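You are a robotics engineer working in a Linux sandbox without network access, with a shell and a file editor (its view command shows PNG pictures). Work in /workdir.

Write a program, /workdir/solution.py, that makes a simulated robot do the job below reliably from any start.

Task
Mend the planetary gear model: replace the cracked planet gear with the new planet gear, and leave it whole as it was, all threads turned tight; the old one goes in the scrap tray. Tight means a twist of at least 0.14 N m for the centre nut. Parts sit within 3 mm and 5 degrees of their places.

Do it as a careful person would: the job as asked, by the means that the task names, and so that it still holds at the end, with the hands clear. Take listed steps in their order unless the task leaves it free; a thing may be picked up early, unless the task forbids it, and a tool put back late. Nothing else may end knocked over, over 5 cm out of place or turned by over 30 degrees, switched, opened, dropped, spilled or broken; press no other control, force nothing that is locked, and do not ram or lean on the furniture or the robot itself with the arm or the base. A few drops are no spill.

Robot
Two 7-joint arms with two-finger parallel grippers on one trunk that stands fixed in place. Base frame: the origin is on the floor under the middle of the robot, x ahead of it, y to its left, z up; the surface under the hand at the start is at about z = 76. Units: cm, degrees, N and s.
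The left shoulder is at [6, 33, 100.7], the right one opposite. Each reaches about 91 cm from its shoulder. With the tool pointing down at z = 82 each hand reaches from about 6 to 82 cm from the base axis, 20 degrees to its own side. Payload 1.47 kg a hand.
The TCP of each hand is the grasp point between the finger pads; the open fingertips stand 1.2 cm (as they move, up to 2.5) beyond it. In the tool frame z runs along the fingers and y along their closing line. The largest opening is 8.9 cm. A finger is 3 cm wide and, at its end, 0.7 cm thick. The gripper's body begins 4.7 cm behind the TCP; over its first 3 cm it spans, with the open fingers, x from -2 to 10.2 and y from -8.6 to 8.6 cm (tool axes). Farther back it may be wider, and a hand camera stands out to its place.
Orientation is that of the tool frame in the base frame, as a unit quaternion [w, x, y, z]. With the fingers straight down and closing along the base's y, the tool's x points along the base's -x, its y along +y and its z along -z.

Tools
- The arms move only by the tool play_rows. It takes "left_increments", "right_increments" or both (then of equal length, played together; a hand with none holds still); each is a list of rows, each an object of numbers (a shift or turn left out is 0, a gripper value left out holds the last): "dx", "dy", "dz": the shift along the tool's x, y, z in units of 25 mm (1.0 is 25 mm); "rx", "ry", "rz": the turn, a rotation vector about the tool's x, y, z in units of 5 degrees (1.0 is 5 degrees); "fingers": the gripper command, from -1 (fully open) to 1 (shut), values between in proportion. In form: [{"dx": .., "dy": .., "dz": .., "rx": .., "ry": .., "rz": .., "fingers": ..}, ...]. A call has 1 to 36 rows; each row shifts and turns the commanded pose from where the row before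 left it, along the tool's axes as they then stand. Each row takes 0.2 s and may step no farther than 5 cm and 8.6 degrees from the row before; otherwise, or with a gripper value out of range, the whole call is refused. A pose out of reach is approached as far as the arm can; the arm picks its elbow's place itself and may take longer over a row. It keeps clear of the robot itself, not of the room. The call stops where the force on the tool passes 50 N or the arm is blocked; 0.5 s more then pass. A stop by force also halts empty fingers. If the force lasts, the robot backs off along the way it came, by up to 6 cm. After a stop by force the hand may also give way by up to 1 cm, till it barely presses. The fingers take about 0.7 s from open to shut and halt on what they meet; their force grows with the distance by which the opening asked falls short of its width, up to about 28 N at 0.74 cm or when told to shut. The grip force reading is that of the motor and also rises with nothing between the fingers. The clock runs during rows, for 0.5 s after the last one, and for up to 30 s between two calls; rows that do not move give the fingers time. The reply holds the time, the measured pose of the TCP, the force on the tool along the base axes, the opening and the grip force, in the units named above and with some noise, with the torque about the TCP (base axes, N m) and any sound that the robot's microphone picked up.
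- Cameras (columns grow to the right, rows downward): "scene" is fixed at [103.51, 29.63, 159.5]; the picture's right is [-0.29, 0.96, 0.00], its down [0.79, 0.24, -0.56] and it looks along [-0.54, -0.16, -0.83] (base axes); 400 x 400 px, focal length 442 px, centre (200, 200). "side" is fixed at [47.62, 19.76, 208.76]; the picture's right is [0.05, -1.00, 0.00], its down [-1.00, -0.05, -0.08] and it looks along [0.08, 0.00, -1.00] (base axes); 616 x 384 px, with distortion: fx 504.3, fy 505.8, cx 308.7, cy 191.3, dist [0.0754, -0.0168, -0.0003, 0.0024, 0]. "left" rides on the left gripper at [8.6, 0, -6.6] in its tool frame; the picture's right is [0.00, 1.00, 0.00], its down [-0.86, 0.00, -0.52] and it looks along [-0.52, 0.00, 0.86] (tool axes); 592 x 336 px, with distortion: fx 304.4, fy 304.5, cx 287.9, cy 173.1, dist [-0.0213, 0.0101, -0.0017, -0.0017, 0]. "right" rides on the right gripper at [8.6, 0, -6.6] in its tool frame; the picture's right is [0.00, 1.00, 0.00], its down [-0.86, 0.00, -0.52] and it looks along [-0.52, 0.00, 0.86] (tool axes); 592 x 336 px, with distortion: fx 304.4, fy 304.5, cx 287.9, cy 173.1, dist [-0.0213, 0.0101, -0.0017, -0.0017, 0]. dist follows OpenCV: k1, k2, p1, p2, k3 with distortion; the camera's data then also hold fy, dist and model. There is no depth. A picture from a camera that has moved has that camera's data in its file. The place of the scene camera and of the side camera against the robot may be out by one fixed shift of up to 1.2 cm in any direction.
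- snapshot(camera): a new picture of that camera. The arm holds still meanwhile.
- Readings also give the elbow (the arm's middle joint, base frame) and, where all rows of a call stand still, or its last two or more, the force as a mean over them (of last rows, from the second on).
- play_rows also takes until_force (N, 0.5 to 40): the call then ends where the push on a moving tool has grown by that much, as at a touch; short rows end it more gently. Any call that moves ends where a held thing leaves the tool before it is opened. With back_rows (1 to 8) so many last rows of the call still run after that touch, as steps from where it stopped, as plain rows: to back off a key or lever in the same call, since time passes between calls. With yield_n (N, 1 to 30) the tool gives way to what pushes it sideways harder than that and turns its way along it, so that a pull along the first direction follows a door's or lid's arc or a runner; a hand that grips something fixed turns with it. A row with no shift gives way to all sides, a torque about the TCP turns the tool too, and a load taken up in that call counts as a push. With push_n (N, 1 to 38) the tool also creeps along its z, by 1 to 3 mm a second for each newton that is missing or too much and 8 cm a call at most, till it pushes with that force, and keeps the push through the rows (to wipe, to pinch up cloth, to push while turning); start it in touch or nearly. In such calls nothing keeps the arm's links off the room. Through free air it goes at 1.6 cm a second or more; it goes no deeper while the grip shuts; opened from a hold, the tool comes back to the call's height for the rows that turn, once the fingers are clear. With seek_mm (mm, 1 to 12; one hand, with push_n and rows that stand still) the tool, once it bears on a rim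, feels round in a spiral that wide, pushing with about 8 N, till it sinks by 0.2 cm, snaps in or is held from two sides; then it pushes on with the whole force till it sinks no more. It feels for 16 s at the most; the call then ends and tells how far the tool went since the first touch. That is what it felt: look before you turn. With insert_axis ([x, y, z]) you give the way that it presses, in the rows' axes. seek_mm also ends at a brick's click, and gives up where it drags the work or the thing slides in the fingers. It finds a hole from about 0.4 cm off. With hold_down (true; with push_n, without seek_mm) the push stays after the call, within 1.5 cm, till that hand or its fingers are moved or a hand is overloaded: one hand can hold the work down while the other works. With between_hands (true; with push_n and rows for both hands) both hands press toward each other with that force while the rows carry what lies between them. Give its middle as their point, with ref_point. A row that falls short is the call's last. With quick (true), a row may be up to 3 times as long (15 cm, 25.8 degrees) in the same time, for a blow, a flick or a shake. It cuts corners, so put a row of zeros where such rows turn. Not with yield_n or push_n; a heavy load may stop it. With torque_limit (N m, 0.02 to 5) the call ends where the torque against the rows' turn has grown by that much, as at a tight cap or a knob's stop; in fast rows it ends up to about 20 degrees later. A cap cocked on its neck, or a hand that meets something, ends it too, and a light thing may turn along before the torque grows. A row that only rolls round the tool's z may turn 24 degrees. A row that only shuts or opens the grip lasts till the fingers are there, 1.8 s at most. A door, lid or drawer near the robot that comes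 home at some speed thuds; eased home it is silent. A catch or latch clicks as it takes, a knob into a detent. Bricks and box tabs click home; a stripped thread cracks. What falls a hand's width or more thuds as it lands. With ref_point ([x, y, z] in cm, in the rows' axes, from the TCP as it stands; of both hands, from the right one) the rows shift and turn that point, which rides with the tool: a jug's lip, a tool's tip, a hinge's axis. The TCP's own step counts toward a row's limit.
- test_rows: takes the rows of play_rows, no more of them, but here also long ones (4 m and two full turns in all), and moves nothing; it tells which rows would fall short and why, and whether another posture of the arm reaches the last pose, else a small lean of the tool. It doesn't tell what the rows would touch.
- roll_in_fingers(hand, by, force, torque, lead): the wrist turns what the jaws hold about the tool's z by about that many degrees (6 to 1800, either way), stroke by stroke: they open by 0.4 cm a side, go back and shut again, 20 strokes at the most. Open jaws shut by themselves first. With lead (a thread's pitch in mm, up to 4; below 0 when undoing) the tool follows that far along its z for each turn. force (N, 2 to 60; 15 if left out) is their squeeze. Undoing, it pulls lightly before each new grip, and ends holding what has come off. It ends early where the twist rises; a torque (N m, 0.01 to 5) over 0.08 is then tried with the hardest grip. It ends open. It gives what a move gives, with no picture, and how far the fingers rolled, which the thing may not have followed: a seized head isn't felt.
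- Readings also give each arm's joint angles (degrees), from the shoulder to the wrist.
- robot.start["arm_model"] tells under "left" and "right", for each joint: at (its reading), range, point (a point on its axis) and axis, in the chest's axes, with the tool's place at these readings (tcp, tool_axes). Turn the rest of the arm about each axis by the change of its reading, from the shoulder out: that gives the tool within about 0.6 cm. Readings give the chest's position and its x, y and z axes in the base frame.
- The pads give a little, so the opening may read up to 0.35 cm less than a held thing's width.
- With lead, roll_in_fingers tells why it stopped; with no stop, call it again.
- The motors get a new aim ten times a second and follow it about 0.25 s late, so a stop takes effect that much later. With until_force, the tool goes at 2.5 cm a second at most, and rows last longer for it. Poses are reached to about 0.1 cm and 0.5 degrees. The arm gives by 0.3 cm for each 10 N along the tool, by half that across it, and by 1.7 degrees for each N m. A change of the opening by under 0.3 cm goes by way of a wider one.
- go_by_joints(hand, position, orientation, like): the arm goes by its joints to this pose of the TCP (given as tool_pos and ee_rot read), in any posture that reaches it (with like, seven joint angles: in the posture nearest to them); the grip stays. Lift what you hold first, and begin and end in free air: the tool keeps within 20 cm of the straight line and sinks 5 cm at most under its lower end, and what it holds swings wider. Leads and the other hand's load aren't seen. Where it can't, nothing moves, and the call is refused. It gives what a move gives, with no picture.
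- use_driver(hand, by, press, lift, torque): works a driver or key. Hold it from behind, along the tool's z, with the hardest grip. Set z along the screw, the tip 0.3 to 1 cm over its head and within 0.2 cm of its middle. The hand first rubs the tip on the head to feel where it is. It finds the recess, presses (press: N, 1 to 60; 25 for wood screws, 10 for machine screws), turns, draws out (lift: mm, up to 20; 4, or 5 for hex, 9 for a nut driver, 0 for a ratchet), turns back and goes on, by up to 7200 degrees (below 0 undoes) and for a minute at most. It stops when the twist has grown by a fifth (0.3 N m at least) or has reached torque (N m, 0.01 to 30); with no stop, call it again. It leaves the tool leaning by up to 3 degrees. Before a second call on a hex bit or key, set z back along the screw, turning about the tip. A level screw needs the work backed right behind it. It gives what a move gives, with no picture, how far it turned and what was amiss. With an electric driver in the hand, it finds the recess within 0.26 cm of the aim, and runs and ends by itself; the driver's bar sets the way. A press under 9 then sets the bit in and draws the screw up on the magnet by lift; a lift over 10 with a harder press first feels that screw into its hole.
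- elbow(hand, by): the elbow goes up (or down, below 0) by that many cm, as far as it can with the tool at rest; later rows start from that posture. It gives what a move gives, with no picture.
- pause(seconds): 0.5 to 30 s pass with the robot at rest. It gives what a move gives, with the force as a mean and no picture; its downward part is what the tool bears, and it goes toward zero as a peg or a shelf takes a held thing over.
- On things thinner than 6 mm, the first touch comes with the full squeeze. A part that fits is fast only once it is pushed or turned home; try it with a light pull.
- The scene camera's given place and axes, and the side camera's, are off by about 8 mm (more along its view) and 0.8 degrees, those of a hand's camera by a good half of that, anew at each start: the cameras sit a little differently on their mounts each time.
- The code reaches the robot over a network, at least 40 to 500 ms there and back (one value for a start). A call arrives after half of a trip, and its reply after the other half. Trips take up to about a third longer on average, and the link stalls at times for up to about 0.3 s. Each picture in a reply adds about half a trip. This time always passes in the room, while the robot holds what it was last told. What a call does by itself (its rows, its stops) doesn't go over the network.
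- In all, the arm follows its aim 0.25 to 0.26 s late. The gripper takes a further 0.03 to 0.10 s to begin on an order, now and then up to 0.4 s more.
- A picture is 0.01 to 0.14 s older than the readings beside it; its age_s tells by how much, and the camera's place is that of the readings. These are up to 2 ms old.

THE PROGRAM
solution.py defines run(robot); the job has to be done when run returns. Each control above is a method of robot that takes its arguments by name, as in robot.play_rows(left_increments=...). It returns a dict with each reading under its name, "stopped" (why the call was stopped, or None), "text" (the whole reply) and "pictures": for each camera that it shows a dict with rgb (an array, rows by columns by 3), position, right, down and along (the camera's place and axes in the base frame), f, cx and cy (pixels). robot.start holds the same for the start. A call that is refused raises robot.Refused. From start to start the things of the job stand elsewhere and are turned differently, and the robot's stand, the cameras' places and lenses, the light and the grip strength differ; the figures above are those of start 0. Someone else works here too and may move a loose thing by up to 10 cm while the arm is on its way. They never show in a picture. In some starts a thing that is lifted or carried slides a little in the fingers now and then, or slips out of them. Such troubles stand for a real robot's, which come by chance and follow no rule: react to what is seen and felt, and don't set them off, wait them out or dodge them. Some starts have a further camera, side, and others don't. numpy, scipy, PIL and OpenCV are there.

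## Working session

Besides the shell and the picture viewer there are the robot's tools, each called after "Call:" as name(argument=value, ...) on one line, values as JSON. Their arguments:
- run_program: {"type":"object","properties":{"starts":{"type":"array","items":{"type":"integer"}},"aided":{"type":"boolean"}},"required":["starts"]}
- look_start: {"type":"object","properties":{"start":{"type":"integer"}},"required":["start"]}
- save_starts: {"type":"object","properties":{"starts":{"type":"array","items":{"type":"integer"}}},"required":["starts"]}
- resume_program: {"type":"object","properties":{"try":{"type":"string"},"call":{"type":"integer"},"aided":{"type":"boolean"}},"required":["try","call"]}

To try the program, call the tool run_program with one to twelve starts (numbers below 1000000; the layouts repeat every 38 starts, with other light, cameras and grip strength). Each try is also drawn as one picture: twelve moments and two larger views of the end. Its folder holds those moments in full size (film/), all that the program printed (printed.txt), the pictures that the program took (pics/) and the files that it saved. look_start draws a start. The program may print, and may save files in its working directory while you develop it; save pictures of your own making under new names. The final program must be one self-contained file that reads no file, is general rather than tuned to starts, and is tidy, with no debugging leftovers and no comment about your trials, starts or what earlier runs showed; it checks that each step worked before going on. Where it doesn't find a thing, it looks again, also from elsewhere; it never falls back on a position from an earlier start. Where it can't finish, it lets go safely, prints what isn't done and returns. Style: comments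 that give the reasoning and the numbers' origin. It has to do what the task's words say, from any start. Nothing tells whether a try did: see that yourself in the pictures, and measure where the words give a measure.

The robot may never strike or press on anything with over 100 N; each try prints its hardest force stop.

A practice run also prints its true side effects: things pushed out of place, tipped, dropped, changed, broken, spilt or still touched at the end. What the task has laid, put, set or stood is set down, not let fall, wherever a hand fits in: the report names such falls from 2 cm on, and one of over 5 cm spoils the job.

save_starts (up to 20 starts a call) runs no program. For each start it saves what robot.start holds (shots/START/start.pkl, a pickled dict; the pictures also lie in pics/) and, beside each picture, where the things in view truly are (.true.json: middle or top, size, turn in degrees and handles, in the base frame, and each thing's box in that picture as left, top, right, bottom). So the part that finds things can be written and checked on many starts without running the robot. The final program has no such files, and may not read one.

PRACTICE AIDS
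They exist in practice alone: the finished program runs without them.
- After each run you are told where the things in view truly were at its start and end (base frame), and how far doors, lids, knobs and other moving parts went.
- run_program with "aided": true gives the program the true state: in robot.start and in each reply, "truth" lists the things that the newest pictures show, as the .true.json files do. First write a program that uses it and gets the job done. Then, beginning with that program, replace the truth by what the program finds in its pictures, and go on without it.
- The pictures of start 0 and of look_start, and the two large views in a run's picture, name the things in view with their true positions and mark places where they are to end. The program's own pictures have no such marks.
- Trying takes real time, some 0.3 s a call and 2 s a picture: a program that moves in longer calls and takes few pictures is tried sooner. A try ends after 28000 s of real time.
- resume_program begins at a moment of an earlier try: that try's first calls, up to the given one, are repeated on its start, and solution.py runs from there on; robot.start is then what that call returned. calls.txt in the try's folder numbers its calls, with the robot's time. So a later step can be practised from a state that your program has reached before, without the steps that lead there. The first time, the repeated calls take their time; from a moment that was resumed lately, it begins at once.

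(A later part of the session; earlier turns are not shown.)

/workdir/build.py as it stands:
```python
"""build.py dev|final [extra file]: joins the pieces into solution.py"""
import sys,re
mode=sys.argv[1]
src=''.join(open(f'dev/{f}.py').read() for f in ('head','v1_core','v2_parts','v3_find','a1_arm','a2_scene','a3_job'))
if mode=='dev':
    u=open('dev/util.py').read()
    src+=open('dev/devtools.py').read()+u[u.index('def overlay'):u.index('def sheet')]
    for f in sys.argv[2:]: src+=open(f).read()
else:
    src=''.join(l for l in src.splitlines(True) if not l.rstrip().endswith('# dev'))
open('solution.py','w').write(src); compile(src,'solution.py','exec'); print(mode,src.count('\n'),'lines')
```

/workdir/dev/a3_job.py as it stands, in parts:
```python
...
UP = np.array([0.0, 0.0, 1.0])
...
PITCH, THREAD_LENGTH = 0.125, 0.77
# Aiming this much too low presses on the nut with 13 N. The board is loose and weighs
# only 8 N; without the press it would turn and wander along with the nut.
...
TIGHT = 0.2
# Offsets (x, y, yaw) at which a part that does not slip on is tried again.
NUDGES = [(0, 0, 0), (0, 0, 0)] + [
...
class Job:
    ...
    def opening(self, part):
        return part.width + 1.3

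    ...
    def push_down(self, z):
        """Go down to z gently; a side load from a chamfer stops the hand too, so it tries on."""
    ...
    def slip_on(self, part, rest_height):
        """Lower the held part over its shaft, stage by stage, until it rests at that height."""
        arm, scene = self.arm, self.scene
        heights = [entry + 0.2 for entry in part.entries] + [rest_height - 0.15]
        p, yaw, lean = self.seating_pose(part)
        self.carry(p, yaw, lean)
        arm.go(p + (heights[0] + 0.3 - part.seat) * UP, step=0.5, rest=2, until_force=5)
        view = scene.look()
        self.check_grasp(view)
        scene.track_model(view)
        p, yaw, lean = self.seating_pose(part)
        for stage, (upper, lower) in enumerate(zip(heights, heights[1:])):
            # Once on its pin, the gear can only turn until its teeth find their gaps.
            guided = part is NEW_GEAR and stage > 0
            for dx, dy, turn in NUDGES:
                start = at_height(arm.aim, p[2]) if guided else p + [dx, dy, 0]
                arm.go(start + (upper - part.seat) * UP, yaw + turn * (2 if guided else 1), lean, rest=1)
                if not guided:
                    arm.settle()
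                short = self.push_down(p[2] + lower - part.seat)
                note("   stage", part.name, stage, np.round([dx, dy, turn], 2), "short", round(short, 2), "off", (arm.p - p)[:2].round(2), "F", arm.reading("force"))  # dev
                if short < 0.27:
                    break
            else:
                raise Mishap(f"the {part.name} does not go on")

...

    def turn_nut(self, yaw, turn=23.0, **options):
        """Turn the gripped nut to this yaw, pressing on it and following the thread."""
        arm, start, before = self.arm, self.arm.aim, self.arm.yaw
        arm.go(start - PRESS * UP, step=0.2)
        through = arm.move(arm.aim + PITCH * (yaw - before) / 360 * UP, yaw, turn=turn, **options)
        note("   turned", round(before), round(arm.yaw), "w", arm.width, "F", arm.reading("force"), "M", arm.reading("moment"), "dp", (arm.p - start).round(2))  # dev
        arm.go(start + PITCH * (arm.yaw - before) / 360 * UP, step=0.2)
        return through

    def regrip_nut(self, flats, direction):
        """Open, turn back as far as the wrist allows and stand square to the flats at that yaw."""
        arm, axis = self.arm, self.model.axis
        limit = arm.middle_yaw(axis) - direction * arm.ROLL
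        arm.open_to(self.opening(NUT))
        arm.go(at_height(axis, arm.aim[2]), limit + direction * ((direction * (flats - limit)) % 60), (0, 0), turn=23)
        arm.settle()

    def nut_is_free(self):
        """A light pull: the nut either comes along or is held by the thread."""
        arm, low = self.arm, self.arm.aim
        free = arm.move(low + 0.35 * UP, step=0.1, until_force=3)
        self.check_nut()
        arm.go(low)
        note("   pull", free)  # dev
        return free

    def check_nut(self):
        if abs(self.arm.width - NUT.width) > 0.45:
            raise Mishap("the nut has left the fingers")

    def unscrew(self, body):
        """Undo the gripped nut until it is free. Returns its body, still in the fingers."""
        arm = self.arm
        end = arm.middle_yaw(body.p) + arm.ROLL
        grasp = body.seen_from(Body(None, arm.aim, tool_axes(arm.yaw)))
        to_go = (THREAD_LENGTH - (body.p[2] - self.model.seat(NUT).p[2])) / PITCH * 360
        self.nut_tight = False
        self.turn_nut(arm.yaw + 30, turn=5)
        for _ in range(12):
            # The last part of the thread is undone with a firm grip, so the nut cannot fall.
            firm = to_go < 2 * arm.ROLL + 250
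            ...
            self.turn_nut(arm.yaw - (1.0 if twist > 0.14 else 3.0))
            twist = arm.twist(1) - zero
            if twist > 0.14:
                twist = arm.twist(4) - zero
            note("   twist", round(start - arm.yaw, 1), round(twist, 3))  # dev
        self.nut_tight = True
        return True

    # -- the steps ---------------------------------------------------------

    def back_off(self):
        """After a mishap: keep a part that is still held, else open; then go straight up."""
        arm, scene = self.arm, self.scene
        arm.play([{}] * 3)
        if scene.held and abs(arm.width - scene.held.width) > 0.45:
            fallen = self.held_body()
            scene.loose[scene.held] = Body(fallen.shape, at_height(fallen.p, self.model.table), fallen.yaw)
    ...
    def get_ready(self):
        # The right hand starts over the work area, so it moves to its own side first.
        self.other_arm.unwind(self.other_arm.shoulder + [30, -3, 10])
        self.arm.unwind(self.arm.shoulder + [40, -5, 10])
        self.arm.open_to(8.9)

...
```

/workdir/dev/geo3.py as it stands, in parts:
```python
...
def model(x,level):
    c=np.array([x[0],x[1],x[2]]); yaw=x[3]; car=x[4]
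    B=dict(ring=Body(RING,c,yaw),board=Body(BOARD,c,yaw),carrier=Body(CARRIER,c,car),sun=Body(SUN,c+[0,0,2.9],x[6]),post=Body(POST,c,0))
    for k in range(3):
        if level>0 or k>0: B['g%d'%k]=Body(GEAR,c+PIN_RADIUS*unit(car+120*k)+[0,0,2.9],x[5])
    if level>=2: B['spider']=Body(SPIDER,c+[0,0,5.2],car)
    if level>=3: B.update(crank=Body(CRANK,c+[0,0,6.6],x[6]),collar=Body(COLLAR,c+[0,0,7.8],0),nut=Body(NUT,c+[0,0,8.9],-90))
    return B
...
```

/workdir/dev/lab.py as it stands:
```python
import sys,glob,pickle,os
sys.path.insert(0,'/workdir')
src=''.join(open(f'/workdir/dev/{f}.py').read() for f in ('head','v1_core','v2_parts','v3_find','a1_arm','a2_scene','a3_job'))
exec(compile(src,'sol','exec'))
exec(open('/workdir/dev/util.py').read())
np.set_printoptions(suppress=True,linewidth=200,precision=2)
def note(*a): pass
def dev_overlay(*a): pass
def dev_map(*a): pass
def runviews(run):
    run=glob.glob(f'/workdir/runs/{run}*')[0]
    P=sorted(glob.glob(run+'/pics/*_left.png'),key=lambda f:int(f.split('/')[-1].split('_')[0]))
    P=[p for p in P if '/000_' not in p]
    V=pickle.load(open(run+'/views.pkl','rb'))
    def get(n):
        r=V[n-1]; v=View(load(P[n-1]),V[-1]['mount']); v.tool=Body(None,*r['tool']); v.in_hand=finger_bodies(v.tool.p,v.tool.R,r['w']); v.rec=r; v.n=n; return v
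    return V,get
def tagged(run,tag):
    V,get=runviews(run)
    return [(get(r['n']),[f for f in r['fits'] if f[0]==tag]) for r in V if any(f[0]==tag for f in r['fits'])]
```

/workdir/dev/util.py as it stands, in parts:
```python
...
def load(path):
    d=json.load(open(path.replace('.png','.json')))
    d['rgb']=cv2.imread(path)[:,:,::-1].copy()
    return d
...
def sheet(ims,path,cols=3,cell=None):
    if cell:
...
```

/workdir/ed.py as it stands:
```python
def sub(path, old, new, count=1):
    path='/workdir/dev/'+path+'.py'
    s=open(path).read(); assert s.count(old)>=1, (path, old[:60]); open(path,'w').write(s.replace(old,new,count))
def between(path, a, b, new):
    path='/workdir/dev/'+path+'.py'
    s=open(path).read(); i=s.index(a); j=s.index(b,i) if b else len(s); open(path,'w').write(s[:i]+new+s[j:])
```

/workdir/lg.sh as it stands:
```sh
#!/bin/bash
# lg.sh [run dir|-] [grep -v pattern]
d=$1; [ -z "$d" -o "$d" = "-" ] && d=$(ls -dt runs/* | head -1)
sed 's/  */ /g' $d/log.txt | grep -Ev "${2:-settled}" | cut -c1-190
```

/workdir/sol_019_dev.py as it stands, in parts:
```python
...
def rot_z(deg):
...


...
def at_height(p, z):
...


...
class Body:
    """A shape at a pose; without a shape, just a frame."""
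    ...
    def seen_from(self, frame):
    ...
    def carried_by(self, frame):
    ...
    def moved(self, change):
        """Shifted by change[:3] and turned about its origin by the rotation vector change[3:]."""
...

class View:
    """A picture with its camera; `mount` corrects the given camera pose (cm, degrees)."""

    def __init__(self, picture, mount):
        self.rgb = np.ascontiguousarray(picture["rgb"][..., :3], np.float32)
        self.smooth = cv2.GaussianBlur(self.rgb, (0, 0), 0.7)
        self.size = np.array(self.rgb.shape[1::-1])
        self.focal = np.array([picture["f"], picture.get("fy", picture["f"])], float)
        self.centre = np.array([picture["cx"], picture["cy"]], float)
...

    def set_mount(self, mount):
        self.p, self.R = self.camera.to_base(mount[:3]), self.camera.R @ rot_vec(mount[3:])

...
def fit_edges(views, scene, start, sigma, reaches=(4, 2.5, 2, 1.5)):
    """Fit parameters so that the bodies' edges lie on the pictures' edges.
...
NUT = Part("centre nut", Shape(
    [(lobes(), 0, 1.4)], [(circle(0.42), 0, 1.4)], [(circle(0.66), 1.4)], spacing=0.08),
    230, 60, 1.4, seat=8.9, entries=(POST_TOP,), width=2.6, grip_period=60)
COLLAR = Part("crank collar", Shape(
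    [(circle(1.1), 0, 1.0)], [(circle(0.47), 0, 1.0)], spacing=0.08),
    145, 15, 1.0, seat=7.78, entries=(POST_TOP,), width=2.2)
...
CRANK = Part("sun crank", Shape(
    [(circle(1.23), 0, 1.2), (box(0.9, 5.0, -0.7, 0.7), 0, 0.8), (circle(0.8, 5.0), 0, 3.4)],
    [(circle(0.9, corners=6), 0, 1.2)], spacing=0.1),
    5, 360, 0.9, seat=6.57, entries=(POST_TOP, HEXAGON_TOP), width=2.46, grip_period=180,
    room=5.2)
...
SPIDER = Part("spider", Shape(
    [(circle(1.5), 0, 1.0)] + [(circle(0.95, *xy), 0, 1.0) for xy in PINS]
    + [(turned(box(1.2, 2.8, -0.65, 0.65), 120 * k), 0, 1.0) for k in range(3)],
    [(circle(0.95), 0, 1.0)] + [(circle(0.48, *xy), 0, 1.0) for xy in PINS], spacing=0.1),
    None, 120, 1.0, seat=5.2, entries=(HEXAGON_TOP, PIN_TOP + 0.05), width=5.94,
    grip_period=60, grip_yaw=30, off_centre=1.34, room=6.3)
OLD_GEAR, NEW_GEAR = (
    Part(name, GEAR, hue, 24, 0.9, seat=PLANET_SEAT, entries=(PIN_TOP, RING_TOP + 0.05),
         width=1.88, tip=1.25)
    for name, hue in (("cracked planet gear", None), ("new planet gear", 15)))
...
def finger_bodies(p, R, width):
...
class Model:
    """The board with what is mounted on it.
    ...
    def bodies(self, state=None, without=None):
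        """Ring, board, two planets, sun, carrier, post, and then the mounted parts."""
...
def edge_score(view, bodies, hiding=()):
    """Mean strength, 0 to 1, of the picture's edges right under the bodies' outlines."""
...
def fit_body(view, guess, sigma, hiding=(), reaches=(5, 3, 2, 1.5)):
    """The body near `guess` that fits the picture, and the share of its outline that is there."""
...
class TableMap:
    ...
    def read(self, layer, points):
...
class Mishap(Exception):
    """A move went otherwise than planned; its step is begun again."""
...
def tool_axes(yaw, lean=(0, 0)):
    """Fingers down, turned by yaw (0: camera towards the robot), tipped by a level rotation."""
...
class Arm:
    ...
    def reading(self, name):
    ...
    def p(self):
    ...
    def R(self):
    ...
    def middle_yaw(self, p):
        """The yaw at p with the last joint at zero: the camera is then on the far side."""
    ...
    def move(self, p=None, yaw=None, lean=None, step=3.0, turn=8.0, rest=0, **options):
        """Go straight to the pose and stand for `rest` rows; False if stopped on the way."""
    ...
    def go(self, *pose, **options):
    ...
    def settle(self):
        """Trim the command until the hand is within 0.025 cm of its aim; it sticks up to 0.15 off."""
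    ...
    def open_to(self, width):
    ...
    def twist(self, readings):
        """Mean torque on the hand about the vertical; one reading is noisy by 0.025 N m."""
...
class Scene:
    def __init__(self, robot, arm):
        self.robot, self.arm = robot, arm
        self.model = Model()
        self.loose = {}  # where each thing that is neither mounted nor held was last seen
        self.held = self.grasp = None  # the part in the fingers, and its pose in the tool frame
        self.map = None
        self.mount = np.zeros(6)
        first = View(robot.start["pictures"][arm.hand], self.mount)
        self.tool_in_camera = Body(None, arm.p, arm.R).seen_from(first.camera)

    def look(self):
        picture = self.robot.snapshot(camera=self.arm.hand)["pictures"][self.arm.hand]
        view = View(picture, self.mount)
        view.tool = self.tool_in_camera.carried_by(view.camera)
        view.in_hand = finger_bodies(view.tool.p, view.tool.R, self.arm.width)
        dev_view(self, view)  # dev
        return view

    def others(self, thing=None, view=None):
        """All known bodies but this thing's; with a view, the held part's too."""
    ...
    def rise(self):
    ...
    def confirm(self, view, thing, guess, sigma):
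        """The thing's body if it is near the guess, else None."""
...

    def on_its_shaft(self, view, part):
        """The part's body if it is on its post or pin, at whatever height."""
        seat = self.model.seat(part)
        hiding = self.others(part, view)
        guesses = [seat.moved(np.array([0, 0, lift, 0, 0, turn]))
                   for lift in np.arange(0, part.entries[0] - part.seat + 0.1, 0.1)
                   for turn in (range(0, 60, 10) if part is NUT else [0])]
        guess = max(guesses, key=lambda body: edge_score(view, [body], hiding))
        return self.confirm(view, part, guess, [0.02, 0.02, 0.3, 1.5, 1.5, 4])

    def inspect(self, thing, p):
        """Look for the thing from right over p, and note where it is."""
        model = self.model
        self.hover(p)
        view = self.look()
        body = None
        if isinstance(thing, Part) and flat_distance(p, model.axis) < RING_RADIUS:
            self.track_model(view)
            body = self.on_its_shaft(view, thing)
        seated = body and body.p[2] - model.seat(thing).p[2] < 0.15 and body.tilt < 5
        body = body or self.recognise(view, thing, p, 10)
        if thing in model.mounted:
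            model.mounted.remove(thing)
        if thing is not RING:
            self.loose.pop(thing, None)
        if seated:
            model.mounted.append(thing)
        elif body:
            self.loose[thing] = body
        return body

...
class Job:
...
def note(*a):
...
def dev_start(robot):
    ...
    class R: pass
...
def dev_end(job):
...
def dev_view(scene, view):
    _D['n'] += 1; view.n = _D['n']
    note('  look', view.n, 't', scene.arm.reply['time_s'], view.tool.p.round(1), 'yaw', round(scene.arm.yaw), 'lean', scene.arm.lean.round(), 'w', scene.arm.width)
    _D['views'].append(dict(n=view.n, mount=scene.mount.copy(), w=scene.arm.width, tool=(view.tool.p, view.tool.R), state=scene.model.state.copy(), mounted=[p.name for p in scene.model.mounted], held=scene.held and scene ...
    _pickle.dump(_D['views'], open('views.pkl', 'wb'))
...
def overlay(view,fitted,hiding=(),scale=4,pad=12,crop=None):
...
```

```bash
cd /workdir
cat > /tmp/t.py <<'E'
exec(open('/workdir/dev/lab.py').read())
P={p.name:p for p in (NUT,COLLAR,CRANK,SPIDER,OLD_GEAR,NEW_GEAR)}
for run in ('019_start0','019_start4','017'):
    V,get=runviews(run); print(run,V[-1]['mount'],V[-1]['state'][2])
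    for i,r in enumerate(V):
        g=[f for f in r['fits'] if f[0].startswith('grasp')]
        if not g or g[0][1][2]>77: continue
        part=P[g[0][0][6:]]; far=get(r['n']-1); near=get(r['n'])
        f=[f for f in far.rec['fits'] if f[0]==part.name][0]
        b0=Body(part.shape,f[1],f[2]); b1=Body(part.shape,g[0][1],g[0][2])
        X,Y=near.tool.R[:,0],near.tool.R[:,1]
        def scene(x,v):
            if v is far: return [b0.moved(np.r_[x[:3],0,0,x[3]])],[]
            return [Body(part.shape,b0.p+x[:3]+Y*((b1.p-b0.p)@Y+x[4]),rot_z(x[5])@b1.R)],[]
        x,s=fit_edges([far,near],scene,np.zeros(6),[.3,.3,.3,3,.1,3],(5,3,2,1.5))
        fz=lambda v,b:fit_body(v,b,[.5,.5,.5,.01,.01,3])[0].p[2]
        print(f'  {part.name:20s} near-far x {(b1.p-b0.p)@X:+.3f} y {(b1.p-b0.p)@Y:+.3f}  stereo z {b0.p[2]+x[2]:.3f} dx {x[:3]@X:+.3f}  size-z far {fz(far,b0):.2f} near {fz(near,b1):.2f}')
E
python /tmp/t.py
```

```text
019_start0 [-0.16 -0.28 -0.09  0.07 -0.15  0.05] 75.9143449616496
  new planet gear      near-far x -0.022 y +0.040  stereo z 75.834 dx -0.042  size-z far 75.74 near 75.67
  spider               near-far x +0.034 y +0.050  stereo z 75.829 dx -0.042  size-z far 75.69 near 75.83
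  sun crank            near-far x +0.069 y +0.079  stereo z 75.834 dx -0.020  size-z far 75.75 near 75.88
  crank collar         near-far x +0.093 y +0.049  stereo z 75.781 dx -0.059  size-z far 75.64 near 75.57
  centre nut           near-far x -0.041 y +0.052  stereo z 75.939 dx -0.007  size-z far 75.47 near 75.63
019_start4 [-0.36 -0.28  0.21 -0.05 -0.12  0.06] 75.93355606374975
  new planet gear      near-far x -0.020 y +0.024  stereo z 75.882 dx -0.029  size-z far 75.75 near 75.77
  spider               near-far x +0.008 y +0.007  stereo z 75.874 dx -0.037  size-z far 75.76 near 75.84
  sun crank            near-far x +0.084 y +0.068  stereo z 75.839 dx -0.024  size-z far 75.84 near 75.86
  crank collar         near-far x +0.086 y +0.002  stereo z 75.822 dx -0.053  size-z far 75.82 near 75.66
  centre nut           near-far x -0.017 y +0.011  stereo z 75.934 dx -0.007  size-z far 75.60 near 75.65
017 [ 0.13  0.04  0.97 -0.01  0.21 -0.09] 75.9344709987861
  cracked planet gear  near-far x -0.003 y -0.026  stereo z 75.905 dx -0.017  size-z far 75.79 near 75.84
  cracked planet gear  near-far x -0.017 y +0.025  stereo z 75.929 dx -0.005  size-z far 75.85 near 75.81
  cracked planet gear  near-far x +0.002 y -0.021  stereo z 75.914 dx -0.008  size-z far 75.86 near 75.80
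  cracked planet gear  near-far x +0.029 y -0.019  stereo z 75.854 dx -0.045  size-z far 75.81 near 75.79
  cracked planet gear  near-far x +0.014 y +0.036  stereo z 75.878 dx -0.027  size-z far 75.79 near 75.76
  cracked planet gear  near-far x -0.014 y -0.049  stereo z 75.902 dx -0.017  size-z far 75.82 near 75.80
  cracked planet gear  near-far x -0.007 y +0.010  stereo z 75.880 dx -0.028  size-z far 75.83 near 75.74
  cracked planet gear  near-far x -0.003 y +0.125  stereo z 75.894 dx -0.020  size-z far 75.80 near 75.83
```

```bash
cd /workdir && cat > /tmp/t.py <<'E'
exec(open('/workdir/dev/lab.py').read())
for run in ('019_start0','019_start4','017'):
    V,get=runviews(run); print(run,V[-1]['mount'])
    n0=[r['n'] for r in V if any(f[0]=='survey' for f in r['fits'])][0]-1
    views=[get(n0+k) for k in range(4)]
    m=Model(); m.state=V[n0+5]['state']; m.mounted=[OLD_GEAR,SPIDER,CRANK,COLLAR,NUT]
    B=m.bodies()
    for name,k in (('board',1),('ring',0),('spider',8),('crank',9),('nut',11)):
        D=[]
        for v in views:
            b,s=fit_body(v,B[k],[.3,.3,.001,.001,.001,2],[o for o in B if o is not B[k]],(3,2,1.5))
            D.append([*(b.p-B[k].p)[:2],*((b.p-B[k].p)@v.tool.R)[:2]])
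        D=np.array(D); print(f'  {name:7s} base',D.mean(0)[:2].round(3),'tool',np.array2string(D.mean(0)[2:],precision=3),'each y',D[:,3])
    v=views[0]; print('  tool tilt deg',[np.degrees(v.tool.R[:2,2]).round(2) for v in views])
E
python /tmp/t.py; python - <<'E'
import json
d=json.load(open('/workdir/shots/0/pics/000_left.json')); print(d)
E
```

```text
019_start0 [-0.16 -0.28 -0.09  0.07 -0.15  0.05]
  board   base [-0.01  0.02] tool [0.012 0.006] each y [ 0.04 -0.01 -0.    0.  ]
  ring    base [-0.   -0.01] tool [-0.004 -0.001] each y [-0.01 -0.01  0.02 -0.01]
  spider  base [-0.  0.] tool [0.018 0.001] each y [0. 0. 0. 0.]
  crank   base [ 0.04 -0.  ] tool [0.002 0.003] each y [-0.01 -0.04  0.03  0.03]
  nut     base [-0.    0.01] tool [-0.038  0.003] each y [ 0.02 -0.01 -0.01  0.02]
  tool tilt deg [array([0.16, 0.24]), array([-0.17, -0.02]), array([ 0.11, -0.18]), array([ 0.07, -0.08])]
019_start4 [-0.36 -0.28  0.21 -0.05 -0.12  0.06]
  board   base [-0.01  0.04] tool [0.024 0.017] each y [ 0.05  0.01 -0.03  0.04]
  ring    base [-0.  0.] tool [ 0.001 -0.002] each y [-0.01  0.   -0.01  0.01]
  spider  base [-0.   -0.01] tool [ 0.015 -0.003] each y [-0.02  0.   -0.    0.  ]
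  crank   base [ 0.04 -0.01] tool [ 0.009 -0.006] each y [-0.03 -0.05  0.03  0.03]
  nut     base [ 0.01 -0.  ] tool [-0.033 -0.003] each y [-0.02 -0.01  0.01  0.01]
  tool tilt deg [array([0.31, 0.07]), array([0.34, 0.26]), array([-0.24,  0.18]), array([-0.09,  0.14])]
017 [ 0.13  0.04  0.97 -0.01  0.21 -0.09]
  board   base [-0.01  0.02] tool [0.039 0.005] each y [ 0.    0.01 -0.02  0.03]
  ring    base [-0.  0.] tool [-0.001 -0.002] each y [-0.01  0.01  0.   -0.01]
  spider  base [-0. -0.] tool [0.018 0.001] each y [-0.01  0.01 -0.    0.  ]
  crank   base [ 0.04 -0.01] tool [0.006 0.002] each y [-0.02 -0.03  0.03  0.03]
  nut     base [-0.01  0.  ] tool [-0.032 -0.001] each y [ 0.  0. -0. -0.]
  tool tilt deg [array([-0.13,  0.17]), array([-0.1 ,  0.15]), array([0.  , 0.03]), array([-0.34,  0.14])]
{'position': [29.47, 33.25, 113.47], 'right': [-0.0011, 1.0, -0.0019], 'down': [0.8559, 0.002, 0.5172], 'along': [0.5172, -0.0011, -0.8559], 'f': 304.4, 'cx': 287.9, 'cy': 173.1, 'fy': 304.5, 'dist': [-0.0213, 0.0101, -0.0017, -0.0017, 0], 'model': 'radial', 'age_s': 0.094}
```

```bash
cd /workdir && cat > /tmp/t.py <<'E'
exec(open('/workdir/dev/lab.py').read())
P={p.name:p for p in (NUT,COLLAR,CRANK,SPIDER,OLD_GEAR,NEW_GEAR)}
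ims=[]
for run in ('019_start0','019_start4'):
    V,get=runviews(run); print(run)
    for i,r in enumerate(V):
        if not r['held'] or not any(f[0]=='in hand' for f in r['fits']): continue
        part=P[r['held']]; v=get(r['n']); g=get(r['n']-1)
        gb=[f for f in g.rec['fits'] if f[0].startswith('grasp')][0]
        grasp=Body(part.shape,gb[1],gb[2]).seen_from(g.tool); exp=grasp.carried_by(v.tool)
        m=Model(); m.state=V[i+1]['state']; m.mounted=[P[n] for n in r['mounted']]
        b,s=fit_body(v,exp,[.2,.2,.001,.001,.001,3])
        b2,s2=fit_body(v,exp,[.2,.2,.2,3,3,3])
        print(f'  {part.name:17s} refit flat',(b.p-exp.p)@v.tool.R,round(s,2),' free',(b2.p-exp.p)@v.tool.R,'rot',Rotation.from_matrix(v.tool.R.T@b2.R@exp.R.T@v.tool.R).as_rotvec(degrees=True),round(s2,2),'tilt',round(exp.tilt,2),'tool tilt at grasp',np.degrees(g.tool.R[:2,2]))
        if run=='019_start0' and part in (SPIDER,COLLAR,NUT): ims.append(overlay(v,[exp]+m.bodies()[2:],crop=(190,90,390,290)))
sheet(ims,'/tmp/m.png',3,560)
E
python /tmp/t.py
```

```text
019_start0
  new planet gear   refit flat [-0.05 -0.02 -0.  ] 0.58  free [-0.14 -0.03  0.18] rot [-0.01  1.14  0.29] 0.75 tilt 0.31 tool tilt at grasp [-0.22 -0.58]
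  spider            refit flat [-0.04 -0.02  0.  ] 0.66  free [-0.14 -0.04  0.11] rot [-0.17 -0.33 -0.32] 0.73 tilt 0.27 tool tilt at grasp [-0.26 -0.37]
  sun crank         refit flat [ 0.01 -0.   -0.  ] 0.58  free [-0.18 -0.01  0.14] rot [-0.86 -1.01  0.71] 0.76 tilt 0.31 tool tilt at grasp [-0.05 -0.04]
  crank collar      refit flat [ 0.02 -0.    0.  ] 0.57  free [-0.19  0.02  0.15] rot [0.47 2.35 0.  ] 0.72 tilt 0.49 tool tilt at grasp [ 0.02 -0.6 ]
  centre nut        refit flat [-0.01 -0.   -0.  ] 0.55  free [-0.14 -0.02  0.14] rot [ 0.45  1.02 -1.31] 0.67 tilt 0.2 tool tilt at grasp [-0.16 -0.15]
019_start4
  new planet gear   refit flat [-0.05 -0.    0.  ] 0.62  free [-0.11 -0.01  0.05] rot [ 0.23 -0.6  -0.64] 0.64 tilt 0.34 tool tilt at grasp [-0.37  0.46]
  spider            refit flat [-0.05 -0.02  0.  ] 0.65  free [-0.15 -0.03  0.1 ] rot [-0.2  -0.96 -0.5 ] 0.77 tilt 0.13 tool tilt at grasp [-0.21  0.13]
  sun crank         refit flat [-0.04 -0.01  0.  ] 0.69  free [-0.12 -0.01  0.09] rot [-0.27 -0.67  0.34] 0.81 tilt 0.17 tool tilt at grasp [-0.13  0.12]
  crank collar      refit flat [-0.03  0.06 -0.  ] 0.54  free [-0.2   0.02  0.15] rot [ 0.82  1.36 -0.02] 0.88 tilt 0.16 tool tilt at grasp [0.   0.31]
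  centre nut        refit flat [-0.01 -0.01  0.  ] 0.56  free [-0.16 -0.01  0.19] rot [ 0.43  1.49 -1.75] 0.77 tilt 0.46 tool tilt at grasp [-0.21 -0.02]
```

View /tmp/m.png

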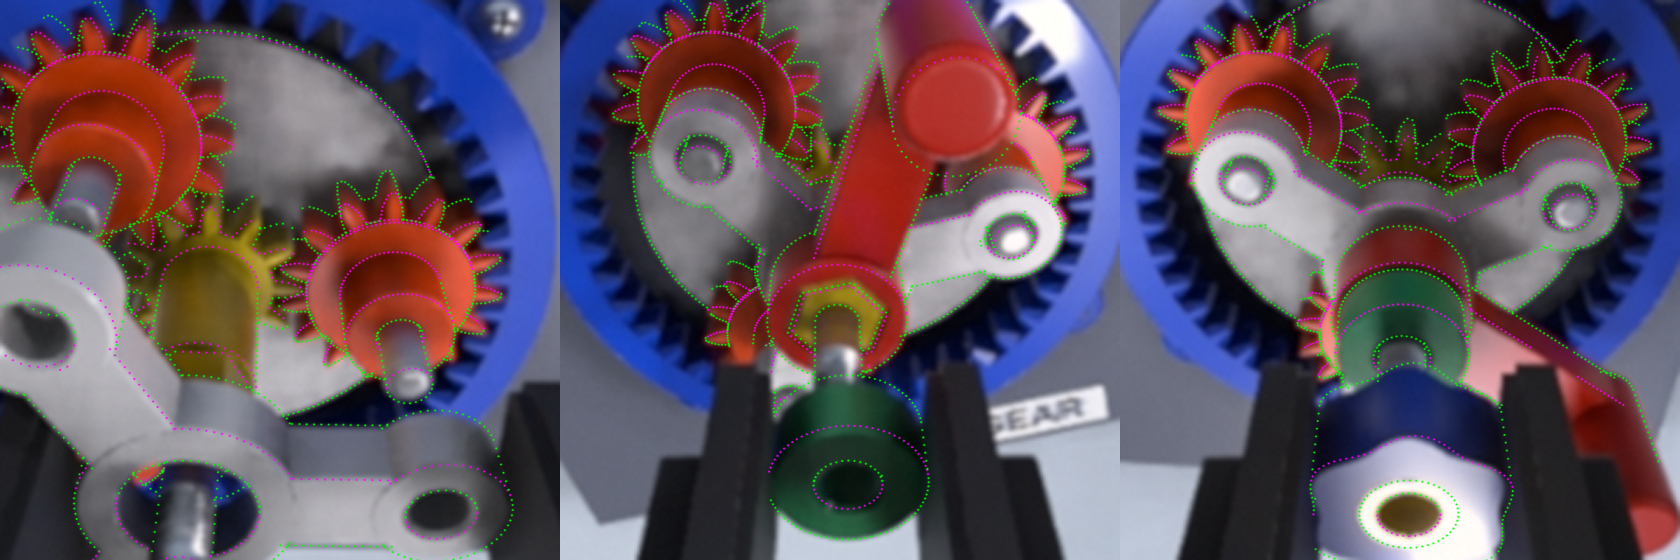

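```bash
cd /workdir && cat > dev/probe_cam.py <<'E'


def run(robot):
    dev_start(robot)
    job = Job(robot); arm, scene = job.arm, job.scene
    def show(tag, r):
        cam = View(r["pictures"]["left"], np.zeros(6)).camera
        keep = arm.reply
        if "left_tool_pos" in r: arm.reply = r
        c = cam.seen_from(Body(None, arm.p, arm.R))
        note(tag, "left_tool_pos" in r, arm.reading("ee_rot"), c.p.round(3), Rotation.from_matrix(c.R @ CAM0.T).as_rotvec(degrees=True).round(2))
        arm.reply = keep
    CAM0 = np.array([[0, 1, 0], [-0.856, 0, -0.517], [-0.517, 0, 0.856]]).T
    show("start", robot.start)
    job.get_ready()
    for yaw in (180, 90, 20, 270, 330):
        arm.go([55, 20, 100], yaw, rest=3)
        show(yaw, robot.snapshot(camera="left"))
    show("again", robot.snapshot(camera="left"))
    dev_end(job)
E
python build.py dev dev/probe_cam.py
```

```text
dev 1657 lines
```

Call:
run_program(starts=[11])

```text
start 11: the program ran to its end; ended at 29 s after 14 calls; force stops 0; side effects: none; picture: runs/021_start11/film.png
truly, at the start (base frame, cm): planet carrier middle [56.8, 16.0, 80.3], turned -90.0 degrees; sun gear middle [56.8, 16.0, 81.3], turned -90.0 degrees; planet gear middle [59.6, 0.2, 77.2], turned 79.0 degrees; planet gear middle [59.7, 17.7, 80.0], turned -42.0 degrees; planet gear middle [53.9, 17.7, 80.1], turned 174.0 degrees; three-armed spider middle [56.8, 15.1, 81.7], turned -90.0 degrees; sun crank middle [58.8, 14.8, 84.2], turned -30.0 degrees; crank collar middle [56.8, 16.0, 84.3], turned -90.0 degrees; centre nut middle [56.8, 16.0, 85.6], turned -90.0 degrees; cracked planet gear middle [56.8, 12.6, 80.0], turned 102.0 degrees; scrap tray top [63.4, 37.3, 76.4], turned -72.0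 degrees; dust cloth middle [46.2, -30.2, 76.1]; planetary gear board middle [56.0, 16.0, 81.0], turned -90.0 degrees
truly, at the end (base frame, cm): planet carrier middle [56.8, 16.0, 80.3], turned -90.0 degrees; sun gear middle [56.8, 16.0, 81.3], turned -90.0 degrees; planet gear middle [59.6, 0.2, 77.2], turned 79.0 degrees; planet gear middle [59.7, 17.7, 80.0], turned -42.0 degrees; planet gear middle [53.9, 17.7, 80.1], turned 174.0 degrees; three-armed spider middle [56.8, 15.1, 81.7], turned -90.0 degrees; sun crank middle [58.8, 14.8, 84.2], turned -30.0 degrees; crank collar middle [56.8, 16.0, 84.3], turned -90.0 degrees; centre nut middle [56.8, 16.0, 85.6], turned -90.0 degrees; cracked planet gear middle [56.8, 12.6, 80.0], turned 102.0 degrees; scrap tray top [63.4, 37.3, 76.4], turned -72.0 degrees; planetary gear board middle [56.0, 16.0, 81.0], turned -90.0 degrees; scrap tray middle [63.4, 37.3, 77.5], turned -72.0 degrees; dust cloth middle [46.2, -30.2, 76.1]
```

```bash
cd /workdir && ./lg.sh - "settled" | cut -c1-150
```

```text
start True [0. 0. 1. 0.] [ 8.64 -0.08 -6.55] [-0.02 -0.01 0.01]
180 False [ 0.002 1. 0. -0.001] [ 8.647 0.066 -6.557] [ 0.02 0.06 -0.02]
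90 False [ 0. 0.708 -0.706 0. ] [ 8.71 -0.015 -6.58 ] [ 0.02 -0.03 -0.09]
20 False [ 0. -0.174 0.985 -0.001] [ 8.653 -0.062 -6.547] [-0.05 -0.05 0.02]
270 False [0.001 0.706 0.708 0. ] [ 8.571 0.023 -6.522] [0. 0.04 0.06]
330 False [0.001 0.259 0.966 0.001] [ 8.589 -0.055 -6.552] [ 0.01 0.03 -0.02]
again False [0.001 0.259 0.966 0.001] [ 8.589 -0.055 -6.552] [ 0.01 0.03 -0.01]
END t 28.8 cpu 0 pictures 0
```

```bash
cd /workdir
python - <<'E'
from ed import *
between('v1_core','class View:','    def set_mount','''def camera_pose(picture):
    axes = np.array([picture["right"], picture["down"], picture["along"]], float).T
    return Body(None, picture["position"], Rotation.from_matrix(axes).as_matrix())


class View:
    """A picture with its camera; `mount` corrects the given camera pose (cm, degrees)."""

    def __init__(self, picture, camera, mount):
        self.rgb = np.ascontiguousarray(picture["rgb"][..., :3], np.float32)
        self.smooth = cv2.GaussianBlur(self.rgb, (0, 0), 0.7)
        self.size = np.array(self.rgb.shape[1::-1])
        self.focal = np.array([picture["f"], picture.get("fy", picture["f"])], float)
        self.centre = np.array([picture["cx"], picture["cy"]], float)
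        self.dist = np.array(picture.get("dist", np.zeros(5)), float)
        self.camera, self.tool, self.in_hand = camera, None, []
        self.set_mount(mount)

''')
between('a2_scene','        first = View(robot.start','        dev_view(self','''        self.camera_in_tool = camera_pose(robot.start["pictures"][arm.hand]).seen_from(Body(None, arm.p, arm.R))

    def look(self):
        picture = self.robot.snapshot(camera=self.arm.hand)["pictures"][self.arm.hand]
        # The picture's own position is up to 0.1 cm at odds with the reading that the arm is steered by.
        tool = Body(None, self.arm.p, camera_pose(picture).R @ self.camera_in_tool.R.T)
        view = View(picture, self.camera_in_tool.carried_by(tool), self.mount)
        view.tool, view.in_hand = tool, finger_bodies(tool.p, tool.R, self.arm.width)
''')
sub('devtools','tool=(view.tool.p, view.tool.R),','tool=(view.tool.p, view.tool.R), camera=(view.camera.p, view.camera.R),')
sub('lab',"v=View(load(P[n-1]),V[-1]['mount'])","pic=load(P[n-1]); v=View(pic,Body(None,*r['camera']) if 'camera' in r else camera_pose(pic),V[-1]['mount'])")

# seat hypothesis first
between('a2_scene','    def on_its_shaft(','    def inspect(','''    def on_its_shaft(self, view, part):
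        """The part's body if it is on its post or pin, seated or stuck higher up."""
        seat = self.model.seat(part)
        hiding = self.others(part, view)
        guesses = [seat.moved(np.array([0, 0, lift, 0, 0, turn]))
                   for lift in np.arange(0, part.entries[0] - part.seat + 0.1, 0.1)
                   for turn in (range(0, 60, 10) if part is NUT else [0])]
        guesses.sort(key=lambda body: -edge_score(view, [body], hiding))
        sigma = [0.02, 0.02, 0.3, 1.5, 1.5, 4]
        guess = max([seat, *guesses[:3]], key=lambda body: fit_body(view, body, sigma, hiding)[1])
        return self.confirm(view, part, guess, sigma)

''')
J='a3_job'
between(J,'# Aiming this much','# Offsets (x, y, yaw)','''# Aiming this much too low presses on the nut with about 8 N. The board is loose and
# weighs only 8 N; without the press it would turn and wander along with the nut.
PRESS = 0.5
# The task asks for 0.14 N m. The twist rises to 0.2 over the thread's last 30 degrees,
# which is how the nut is found, and beyond that steeply.
TIGHT = 0.23
''')
between(J,'    def turn_nut(','    # -- the steps','''    def turn_nut(self, yaw, turn=23.0, **options):
        """Turn the gripped nut to this yaw, pressing on it and following the thread."""
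        arm, start, before = self.arm, self.arm.aim, self.arm.yaw
        arm.go(start - PRESS * UP, step=0.25)
        through = arm.move(arm.aim + PITCH * (yaw - before) / 360 * UP, yaw, turn=turn, **options)
        note("   turned", round(before), round(arm.yaw), "w", arm.width, "F", arm.reading("force"), "M", arm.reading("moment")[2], "dp", (arm.p - start).round(2))  # dev
        arm.go(start + PITCH * (arm.yaw - before) / 360 * UP, step=0.25)
        self.check_nut()
        return through

    def regrip_nut(self, direction):
        """Open, turn back by whole flats as far as the wrist allows, and grip again.

        Returns the torque sensor's reading with the fingers open.
        """
        arm, axis = self.arm, self.model.axis
        limit = arm.middle_yaw(axis) - direction * arm.ROLL
        arm.open_to(self.opening(NUT))
        arm.go(at_height(axis, arm.aim[2]), limit + direction * ((direction * (arm.yaw - limit)) % 60), (0, 0), turn=23)
        arm.settle()
        zero = arm.twist(1)
        arm.open_to(0)
        self.check_nut()
        return zero

    def nut_is_free(self):
        """A light pull: the nut either comes along or is held by the thread."""
        arm, low = self.arm, self.arm.aim
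        free = arm.move(low + 0.5 * UP, step=0.1, until_force=3)
        self.check_nut()
        arm.go(low)
        note("   pull", free)  # dev
        return free

    def check_nut(self):
        if abs(self.arm.width - NUT.width) > 0.45:
            raise Mishap("the nut has left the fingers")

    def unscrew(self, body):
        """Undo the gripped nut until it is free. Returns its body, still in the fingers."""
        arm = self.arm
        grasp = body.seen_from(Body(None, arm.aim, tool_axes(arm.yaw)))
        free_at = arm.aim[2] + THREAD_LENGTH - (body.p[2] - self.model.seat(NUT).p[2])
        self.nut_tight = False
        self.turn_nut(arm.yaw + 40, turn=4)
        for _ in range(12):
            self.turn_nut(arm.middle_yaw(body.p) + arm.ROLL)
            if arm.aim[2] > free_at - 2 * PITCH and self.nut_is_free():
                return grasp.carried_by(Body(None, arm.p, arm.R))
            self.regrip_nut(1)
        raise Mishap("the nut does not come off")

    def screw_on(self, part):
        arm, scene = self.arm, self.scene
        self.slip_on(part, part.seat + THREAD_LENGTH + 0.05)
        end = arm.middle_yaw(self.model.axis) - arm.ROLL
        for _ in range(3):
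            self.push_down(arm.aim[2] - 0.2)
            self.turn_nut(max(arm.yaw - 90, end), turn=15)
            if not self.nut_is_free():
                break
        else:
            raise Mishap("the nut's thread does not catch")
        scene.held, scene.loose[NUT] = None, self.model.seat(NUT)
        self.run_down()

    def run_down(self):
        """Screw the nut down its thread, stroke by stroke, and tighten it."""
        arm = self.arm
        end = arm.middle_yaw(self.model.axis) - arm.ROLL
        zeros = []
        for _ in range(16):
            zeros.append(self.regrip_nut(-1))
            # One call of 36 rows at 7 degrees; from 0.1 N m the hand then stops 10 degrees short of tight.
            limit = np.clip(0.1 + np.mean(zeros) - arm.twist(2), 0.05, 0.15)
            if self.turn_nut(max(arm.yaw - 240, end + 45), turn=7, torque_limit=float(limit)):
                continue
            if self.tighten(np.mean(zeros)):
                arm.open_to(self.opening(NUT))
                self.scene.rise()
                return
        raise Mishap("the nut does not come tight")

    def tighten(self, zero):
        """Turn on in small steps, feeling the twist; False if it does not build up."""
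        arm, start = self.arm, self.arm.aim
        arm.go(start - PRESS * UP, step=0.25)
        twists = [0.0]
        for _ in range(28):
            arm.go(None, arm.yaw - (1.0 if max(twists) > 0.15 else 2.0))
            twists.append(arm.twist(2) - zero)
            if twists[-1] > TIGHT:
                twists[-1] = arm.twist(4) - zero
            note("   twist", round(arm.yaw, 1), round(twists[-1], 3))  # dev
            if twists[-1] > TIGHT or (len(twists) > 12 and max(twists) < 0.1):
                break
        arm.go(start, step=0.25)
        self.nut_tight = max(twists[-1], np.mean(twists[-5:]) + 0.05) > TIGHT
        return self.nut_tight

''')
sub(J,'''"off", (arm.p - p)[:2].round(2), "F", arm.reading("force"))''','''"off(tool)", ((arm.p - p) @ arm.R)[:2].round(2), "F", arm.reading("force") @ arm.R.round())''')
E
python build.py dev
```

```text
dev 1644 lines
```

Call:
run_program(starts=[0,1,6])

```text
start 0: the program ran to its end; ended at 935 s after 571 calls; force stops 0; side effects: none; picture: runs/022_start0/film.png
truly, at the start (base frame, cm): planet carrier middle [61.8, 16.0, 80.3], turned -90.0 degrees; sun gear middle [61.8, 16.0, 81.3], turned -90.0 degrees; planet gear middle [60.1, -5.0, 77.2], turned 108.0 degrees; planet gear middle [64.7, 17.7, 80.0], turned -42.0 degrees; planet gear middle [58.9, 17.7, 80.1], turned 174.0 degrees; three-armed spider middle [61.8, 15.1, 81.7], turned -90.0 degrees; sun crank middle [63.8, 14.8, 84.2], turned -30.0 degrees; crank collar middle [61.8, 16.0, 84.3], turned -90.0 degrees; centre nut middle [61.8, 16.0, 85.6], turned -90.0 degrees; cracked planet gear middle [61.8, 12.6, 80.0], turned 102.0 degrees; scrap tray top [75.2, 37.6, 76.4], turned -65.0 degrees; dust cloth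 middle [51.2, -30.2, 76.1]; planetary gear board middle [61.0, 16.0, 81.0], turned -90.0 degrees
truly, at the end (base frame, cm): planet carrier middle [61.9, 15.9, 80.3], turned -90.0 degrees; sun gear middle [61.9, 15.9, 81.3], turned -91.0 degrees; planet gear middle [61.9, 12.6, 80.0], turned -17.0 degrees; planet gear middle [64.8, 17.6, 80.0], turned -42.0 degrees; planet gear middle [59.0, 17.6, 80.1], turned 174.0 degrees; three-armed spider middle [61.9, 15.1, 81.7], turned -90.0 degrees; sun crank middle [64.0, 14.7, 84.2], turned -31.0 degrees; crank collar middle [61.9, 15.9, 84.3], turned -97.0 degrees; centre nut middle [61.9, 15.9, 85.6], turned -144.0 degrees; cracked planet gear middle [75.3, 37.6, 77.5], turned 104.0 degrees; scrap tray top [75.2, 37.6, 76.4], turned -65.0 degrees; planetary gear board middle [61.1, 15.9, 81.0], turned -90.0 degrees; scrap tray middle [75.2, 37.6, 77.5], turned -65.0 degrees; dust cloth middle [51.2, -30.2, 76.1]
truly, parts that move: cam crank turns from 0 (shut) to 360 (open) degrees: -0 at the start, -0 to -0 on the way, -0 at the end
putting the new planet gear on: the new planet gear has slid in the fingers; trying again
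The gear model is mended.

start 1: the program ran to its end; ended at 1047 s after 616 calls; force stops 0; side effects: none; picture: runs/022_start1/film.png
truly, at the start (base frame, cm): planet carrier middle [71.8, 16.0, 80.3], turned -90.0 degrees; sun gear middle [71.8, 16.0, 81.3], turned -90.0 degrees; planet gear middle [70.8, -12.3, 77.2], turned 156.0 degrees; planet gear middle [74.7, 17.7, 80.0], turned -42.0 degrees; planet gear middle [68.9, 17.7, 80.1], turned 174.0 degrees; three-armed spider middle [71.8, 15.1, 81.7], turned -90.0 degrees; sun crank middle [73.8, 14.8, 84.2], turned -30.0 degrees; crank collar middle [71.8, 16.0, 84.3], turned -90.0 degrees; centre nut middle [71.8, 16.0, 85.6], turned -90.0 degrees; cracked planet gear middle [71.8, 12.6, 80.0], turned 102.0 degrees; scrap tray top [74.6, 37.0, 76.4], turned -90.0 degrees; dust cloth middle [61.2, -30.2, 76.1]
truly, at the end (base frame, cm): planet carrier middle [71.8, 15.9, 80.3], turned -90.0 degrees; sun gear middle [71.8, 15.8, 81.3], turned -90.0 degrees; planet gear middle [71.8, 12.5, 80.0], turned 77.0 degrees; planet gear middle [74.7, 17.5, 80.0], turned -43.0 degrees; planet gear middle [68.9, 17.5, 80.1], turned 174.0 degrees; three-armed spider middle [71.8, 15.0, 81.7], turned -90.0 degrees; sun crank middle [73.9, 14.7, 84.2], turned -30.0 degrees; crank collar middle [71.8, 15.8, 84.3], turned -84.0 degrees; centre nut middle [71.8, 15.8, 85.6], turned -150.0 degrees; cracked planet gear middle [74.9, 37.1, 77.5], turned 103.0 degrees; scrap tray top [74.6, 37.0, 76.4], turned -90.0 degrees; planetary gear board middle [71.0, 15.8, 81.0], turned -90.0 degrees; scrap tray middle [74.6, 37.0, 77.5], turned -90.0 degrees; dust cloth middle [61.2, -30.2,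 76.1]
truly, parts that move: cam crank turns from 0 (shut) to 360 (open) degrees: -0 at the start, -0 to -0 on the way, -0 at the end; cam follower slides from -40 (shut) to 12 (open) mm: -0.6 at the start, -0.6 to -0.6 on the way, -0.6 at the end
putting the new planet gear on: the new planet gear needs another grip; trying again
The gear model is mended.

start 6: the program ran to its end; ended at 920 s after 582 calls; force stops 0; side effects: none; picture: runs/022_start6/film.png
truly, at the start (base frame, cm): planet carrier middle [71.8, 26.0, 80.3], turned -90.0 degrees; sun gear middle [71.8, 26.0, 81.3], turned -90.0 degrees; planet gear middle [69.0, 0.5, 77.2], turned 140.0 degrees; planet gear middle [74.7, 27.7, 80.0], turned -42.0 degrees; planet gear middle [68.9, 27.7, 80.1], turned 174.0 degrees; three-armed spider middle [71.8, 25.1, 81.7], turned -90.0 degrees; sun crank middle [73.8, 24.8, 84.2], turned -30.0 degrees; crank collar middle [71.8, 26.0, 84.3], turned -90.0 degrees; centre nut middle [71.8, 26.0, 85.6], turned -90.0 degrees; cracked planet gear middle [71.8, 22.6, 80.0], turned 102.0 degrees; scrap tray top [77.7, 46.0, 76.4], turned -100.0 degrees; planetary gear board middle [71.0, 26.0, 81.0], turned -90.0 degrees; scrap tray middle [77.7, 46.0, 77.5], turned -100.0 degrees; dust cloth middle [61.2, -20.2, 76.1]
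truly, at the end (base frame, cm): planet carrier middle [71.8, 25.9, 80.3], turned -91.0 degrees; sun gear middle [71.8, 25.9, 81.3], turned -91.0 degrees; planet gear middle [71.8, 22.6, 80.1], turned 54.0 degrees; planet gear middle [74.8, 27.5, 80.0], turned -42.0 degrees; planet gear middle [68.9, 27.6, 80.1], turned 173.0 degrees; three-armed spider middle [71.8, 25.1, 81.7], turned -91.0 degrees; sun crank middle [73.9, 24.7, 84.2], turned -31.0 degrees; crank collar middle [71.8, 25.9, 84.3], turned -78.0 degrees; centre nut middle [71.8, 25.9, 85.6], turned -90.0 degrees; cracked planet gear middle [76.4, 45.7, 77.5], turned -159.0 degrees; scrap tray top [77.7, 46.0, 76.4], turned -100.0 degrees; planetary gear board middle [71.0, 25.9, 81.0], turned -91.0 degrees; scrap tray middle [77.7, 46.0, 77.5], turned -100.0 degrees
taking the sun crank off: the sun crank has left the fingers; trying again
The gear model is mended.
```

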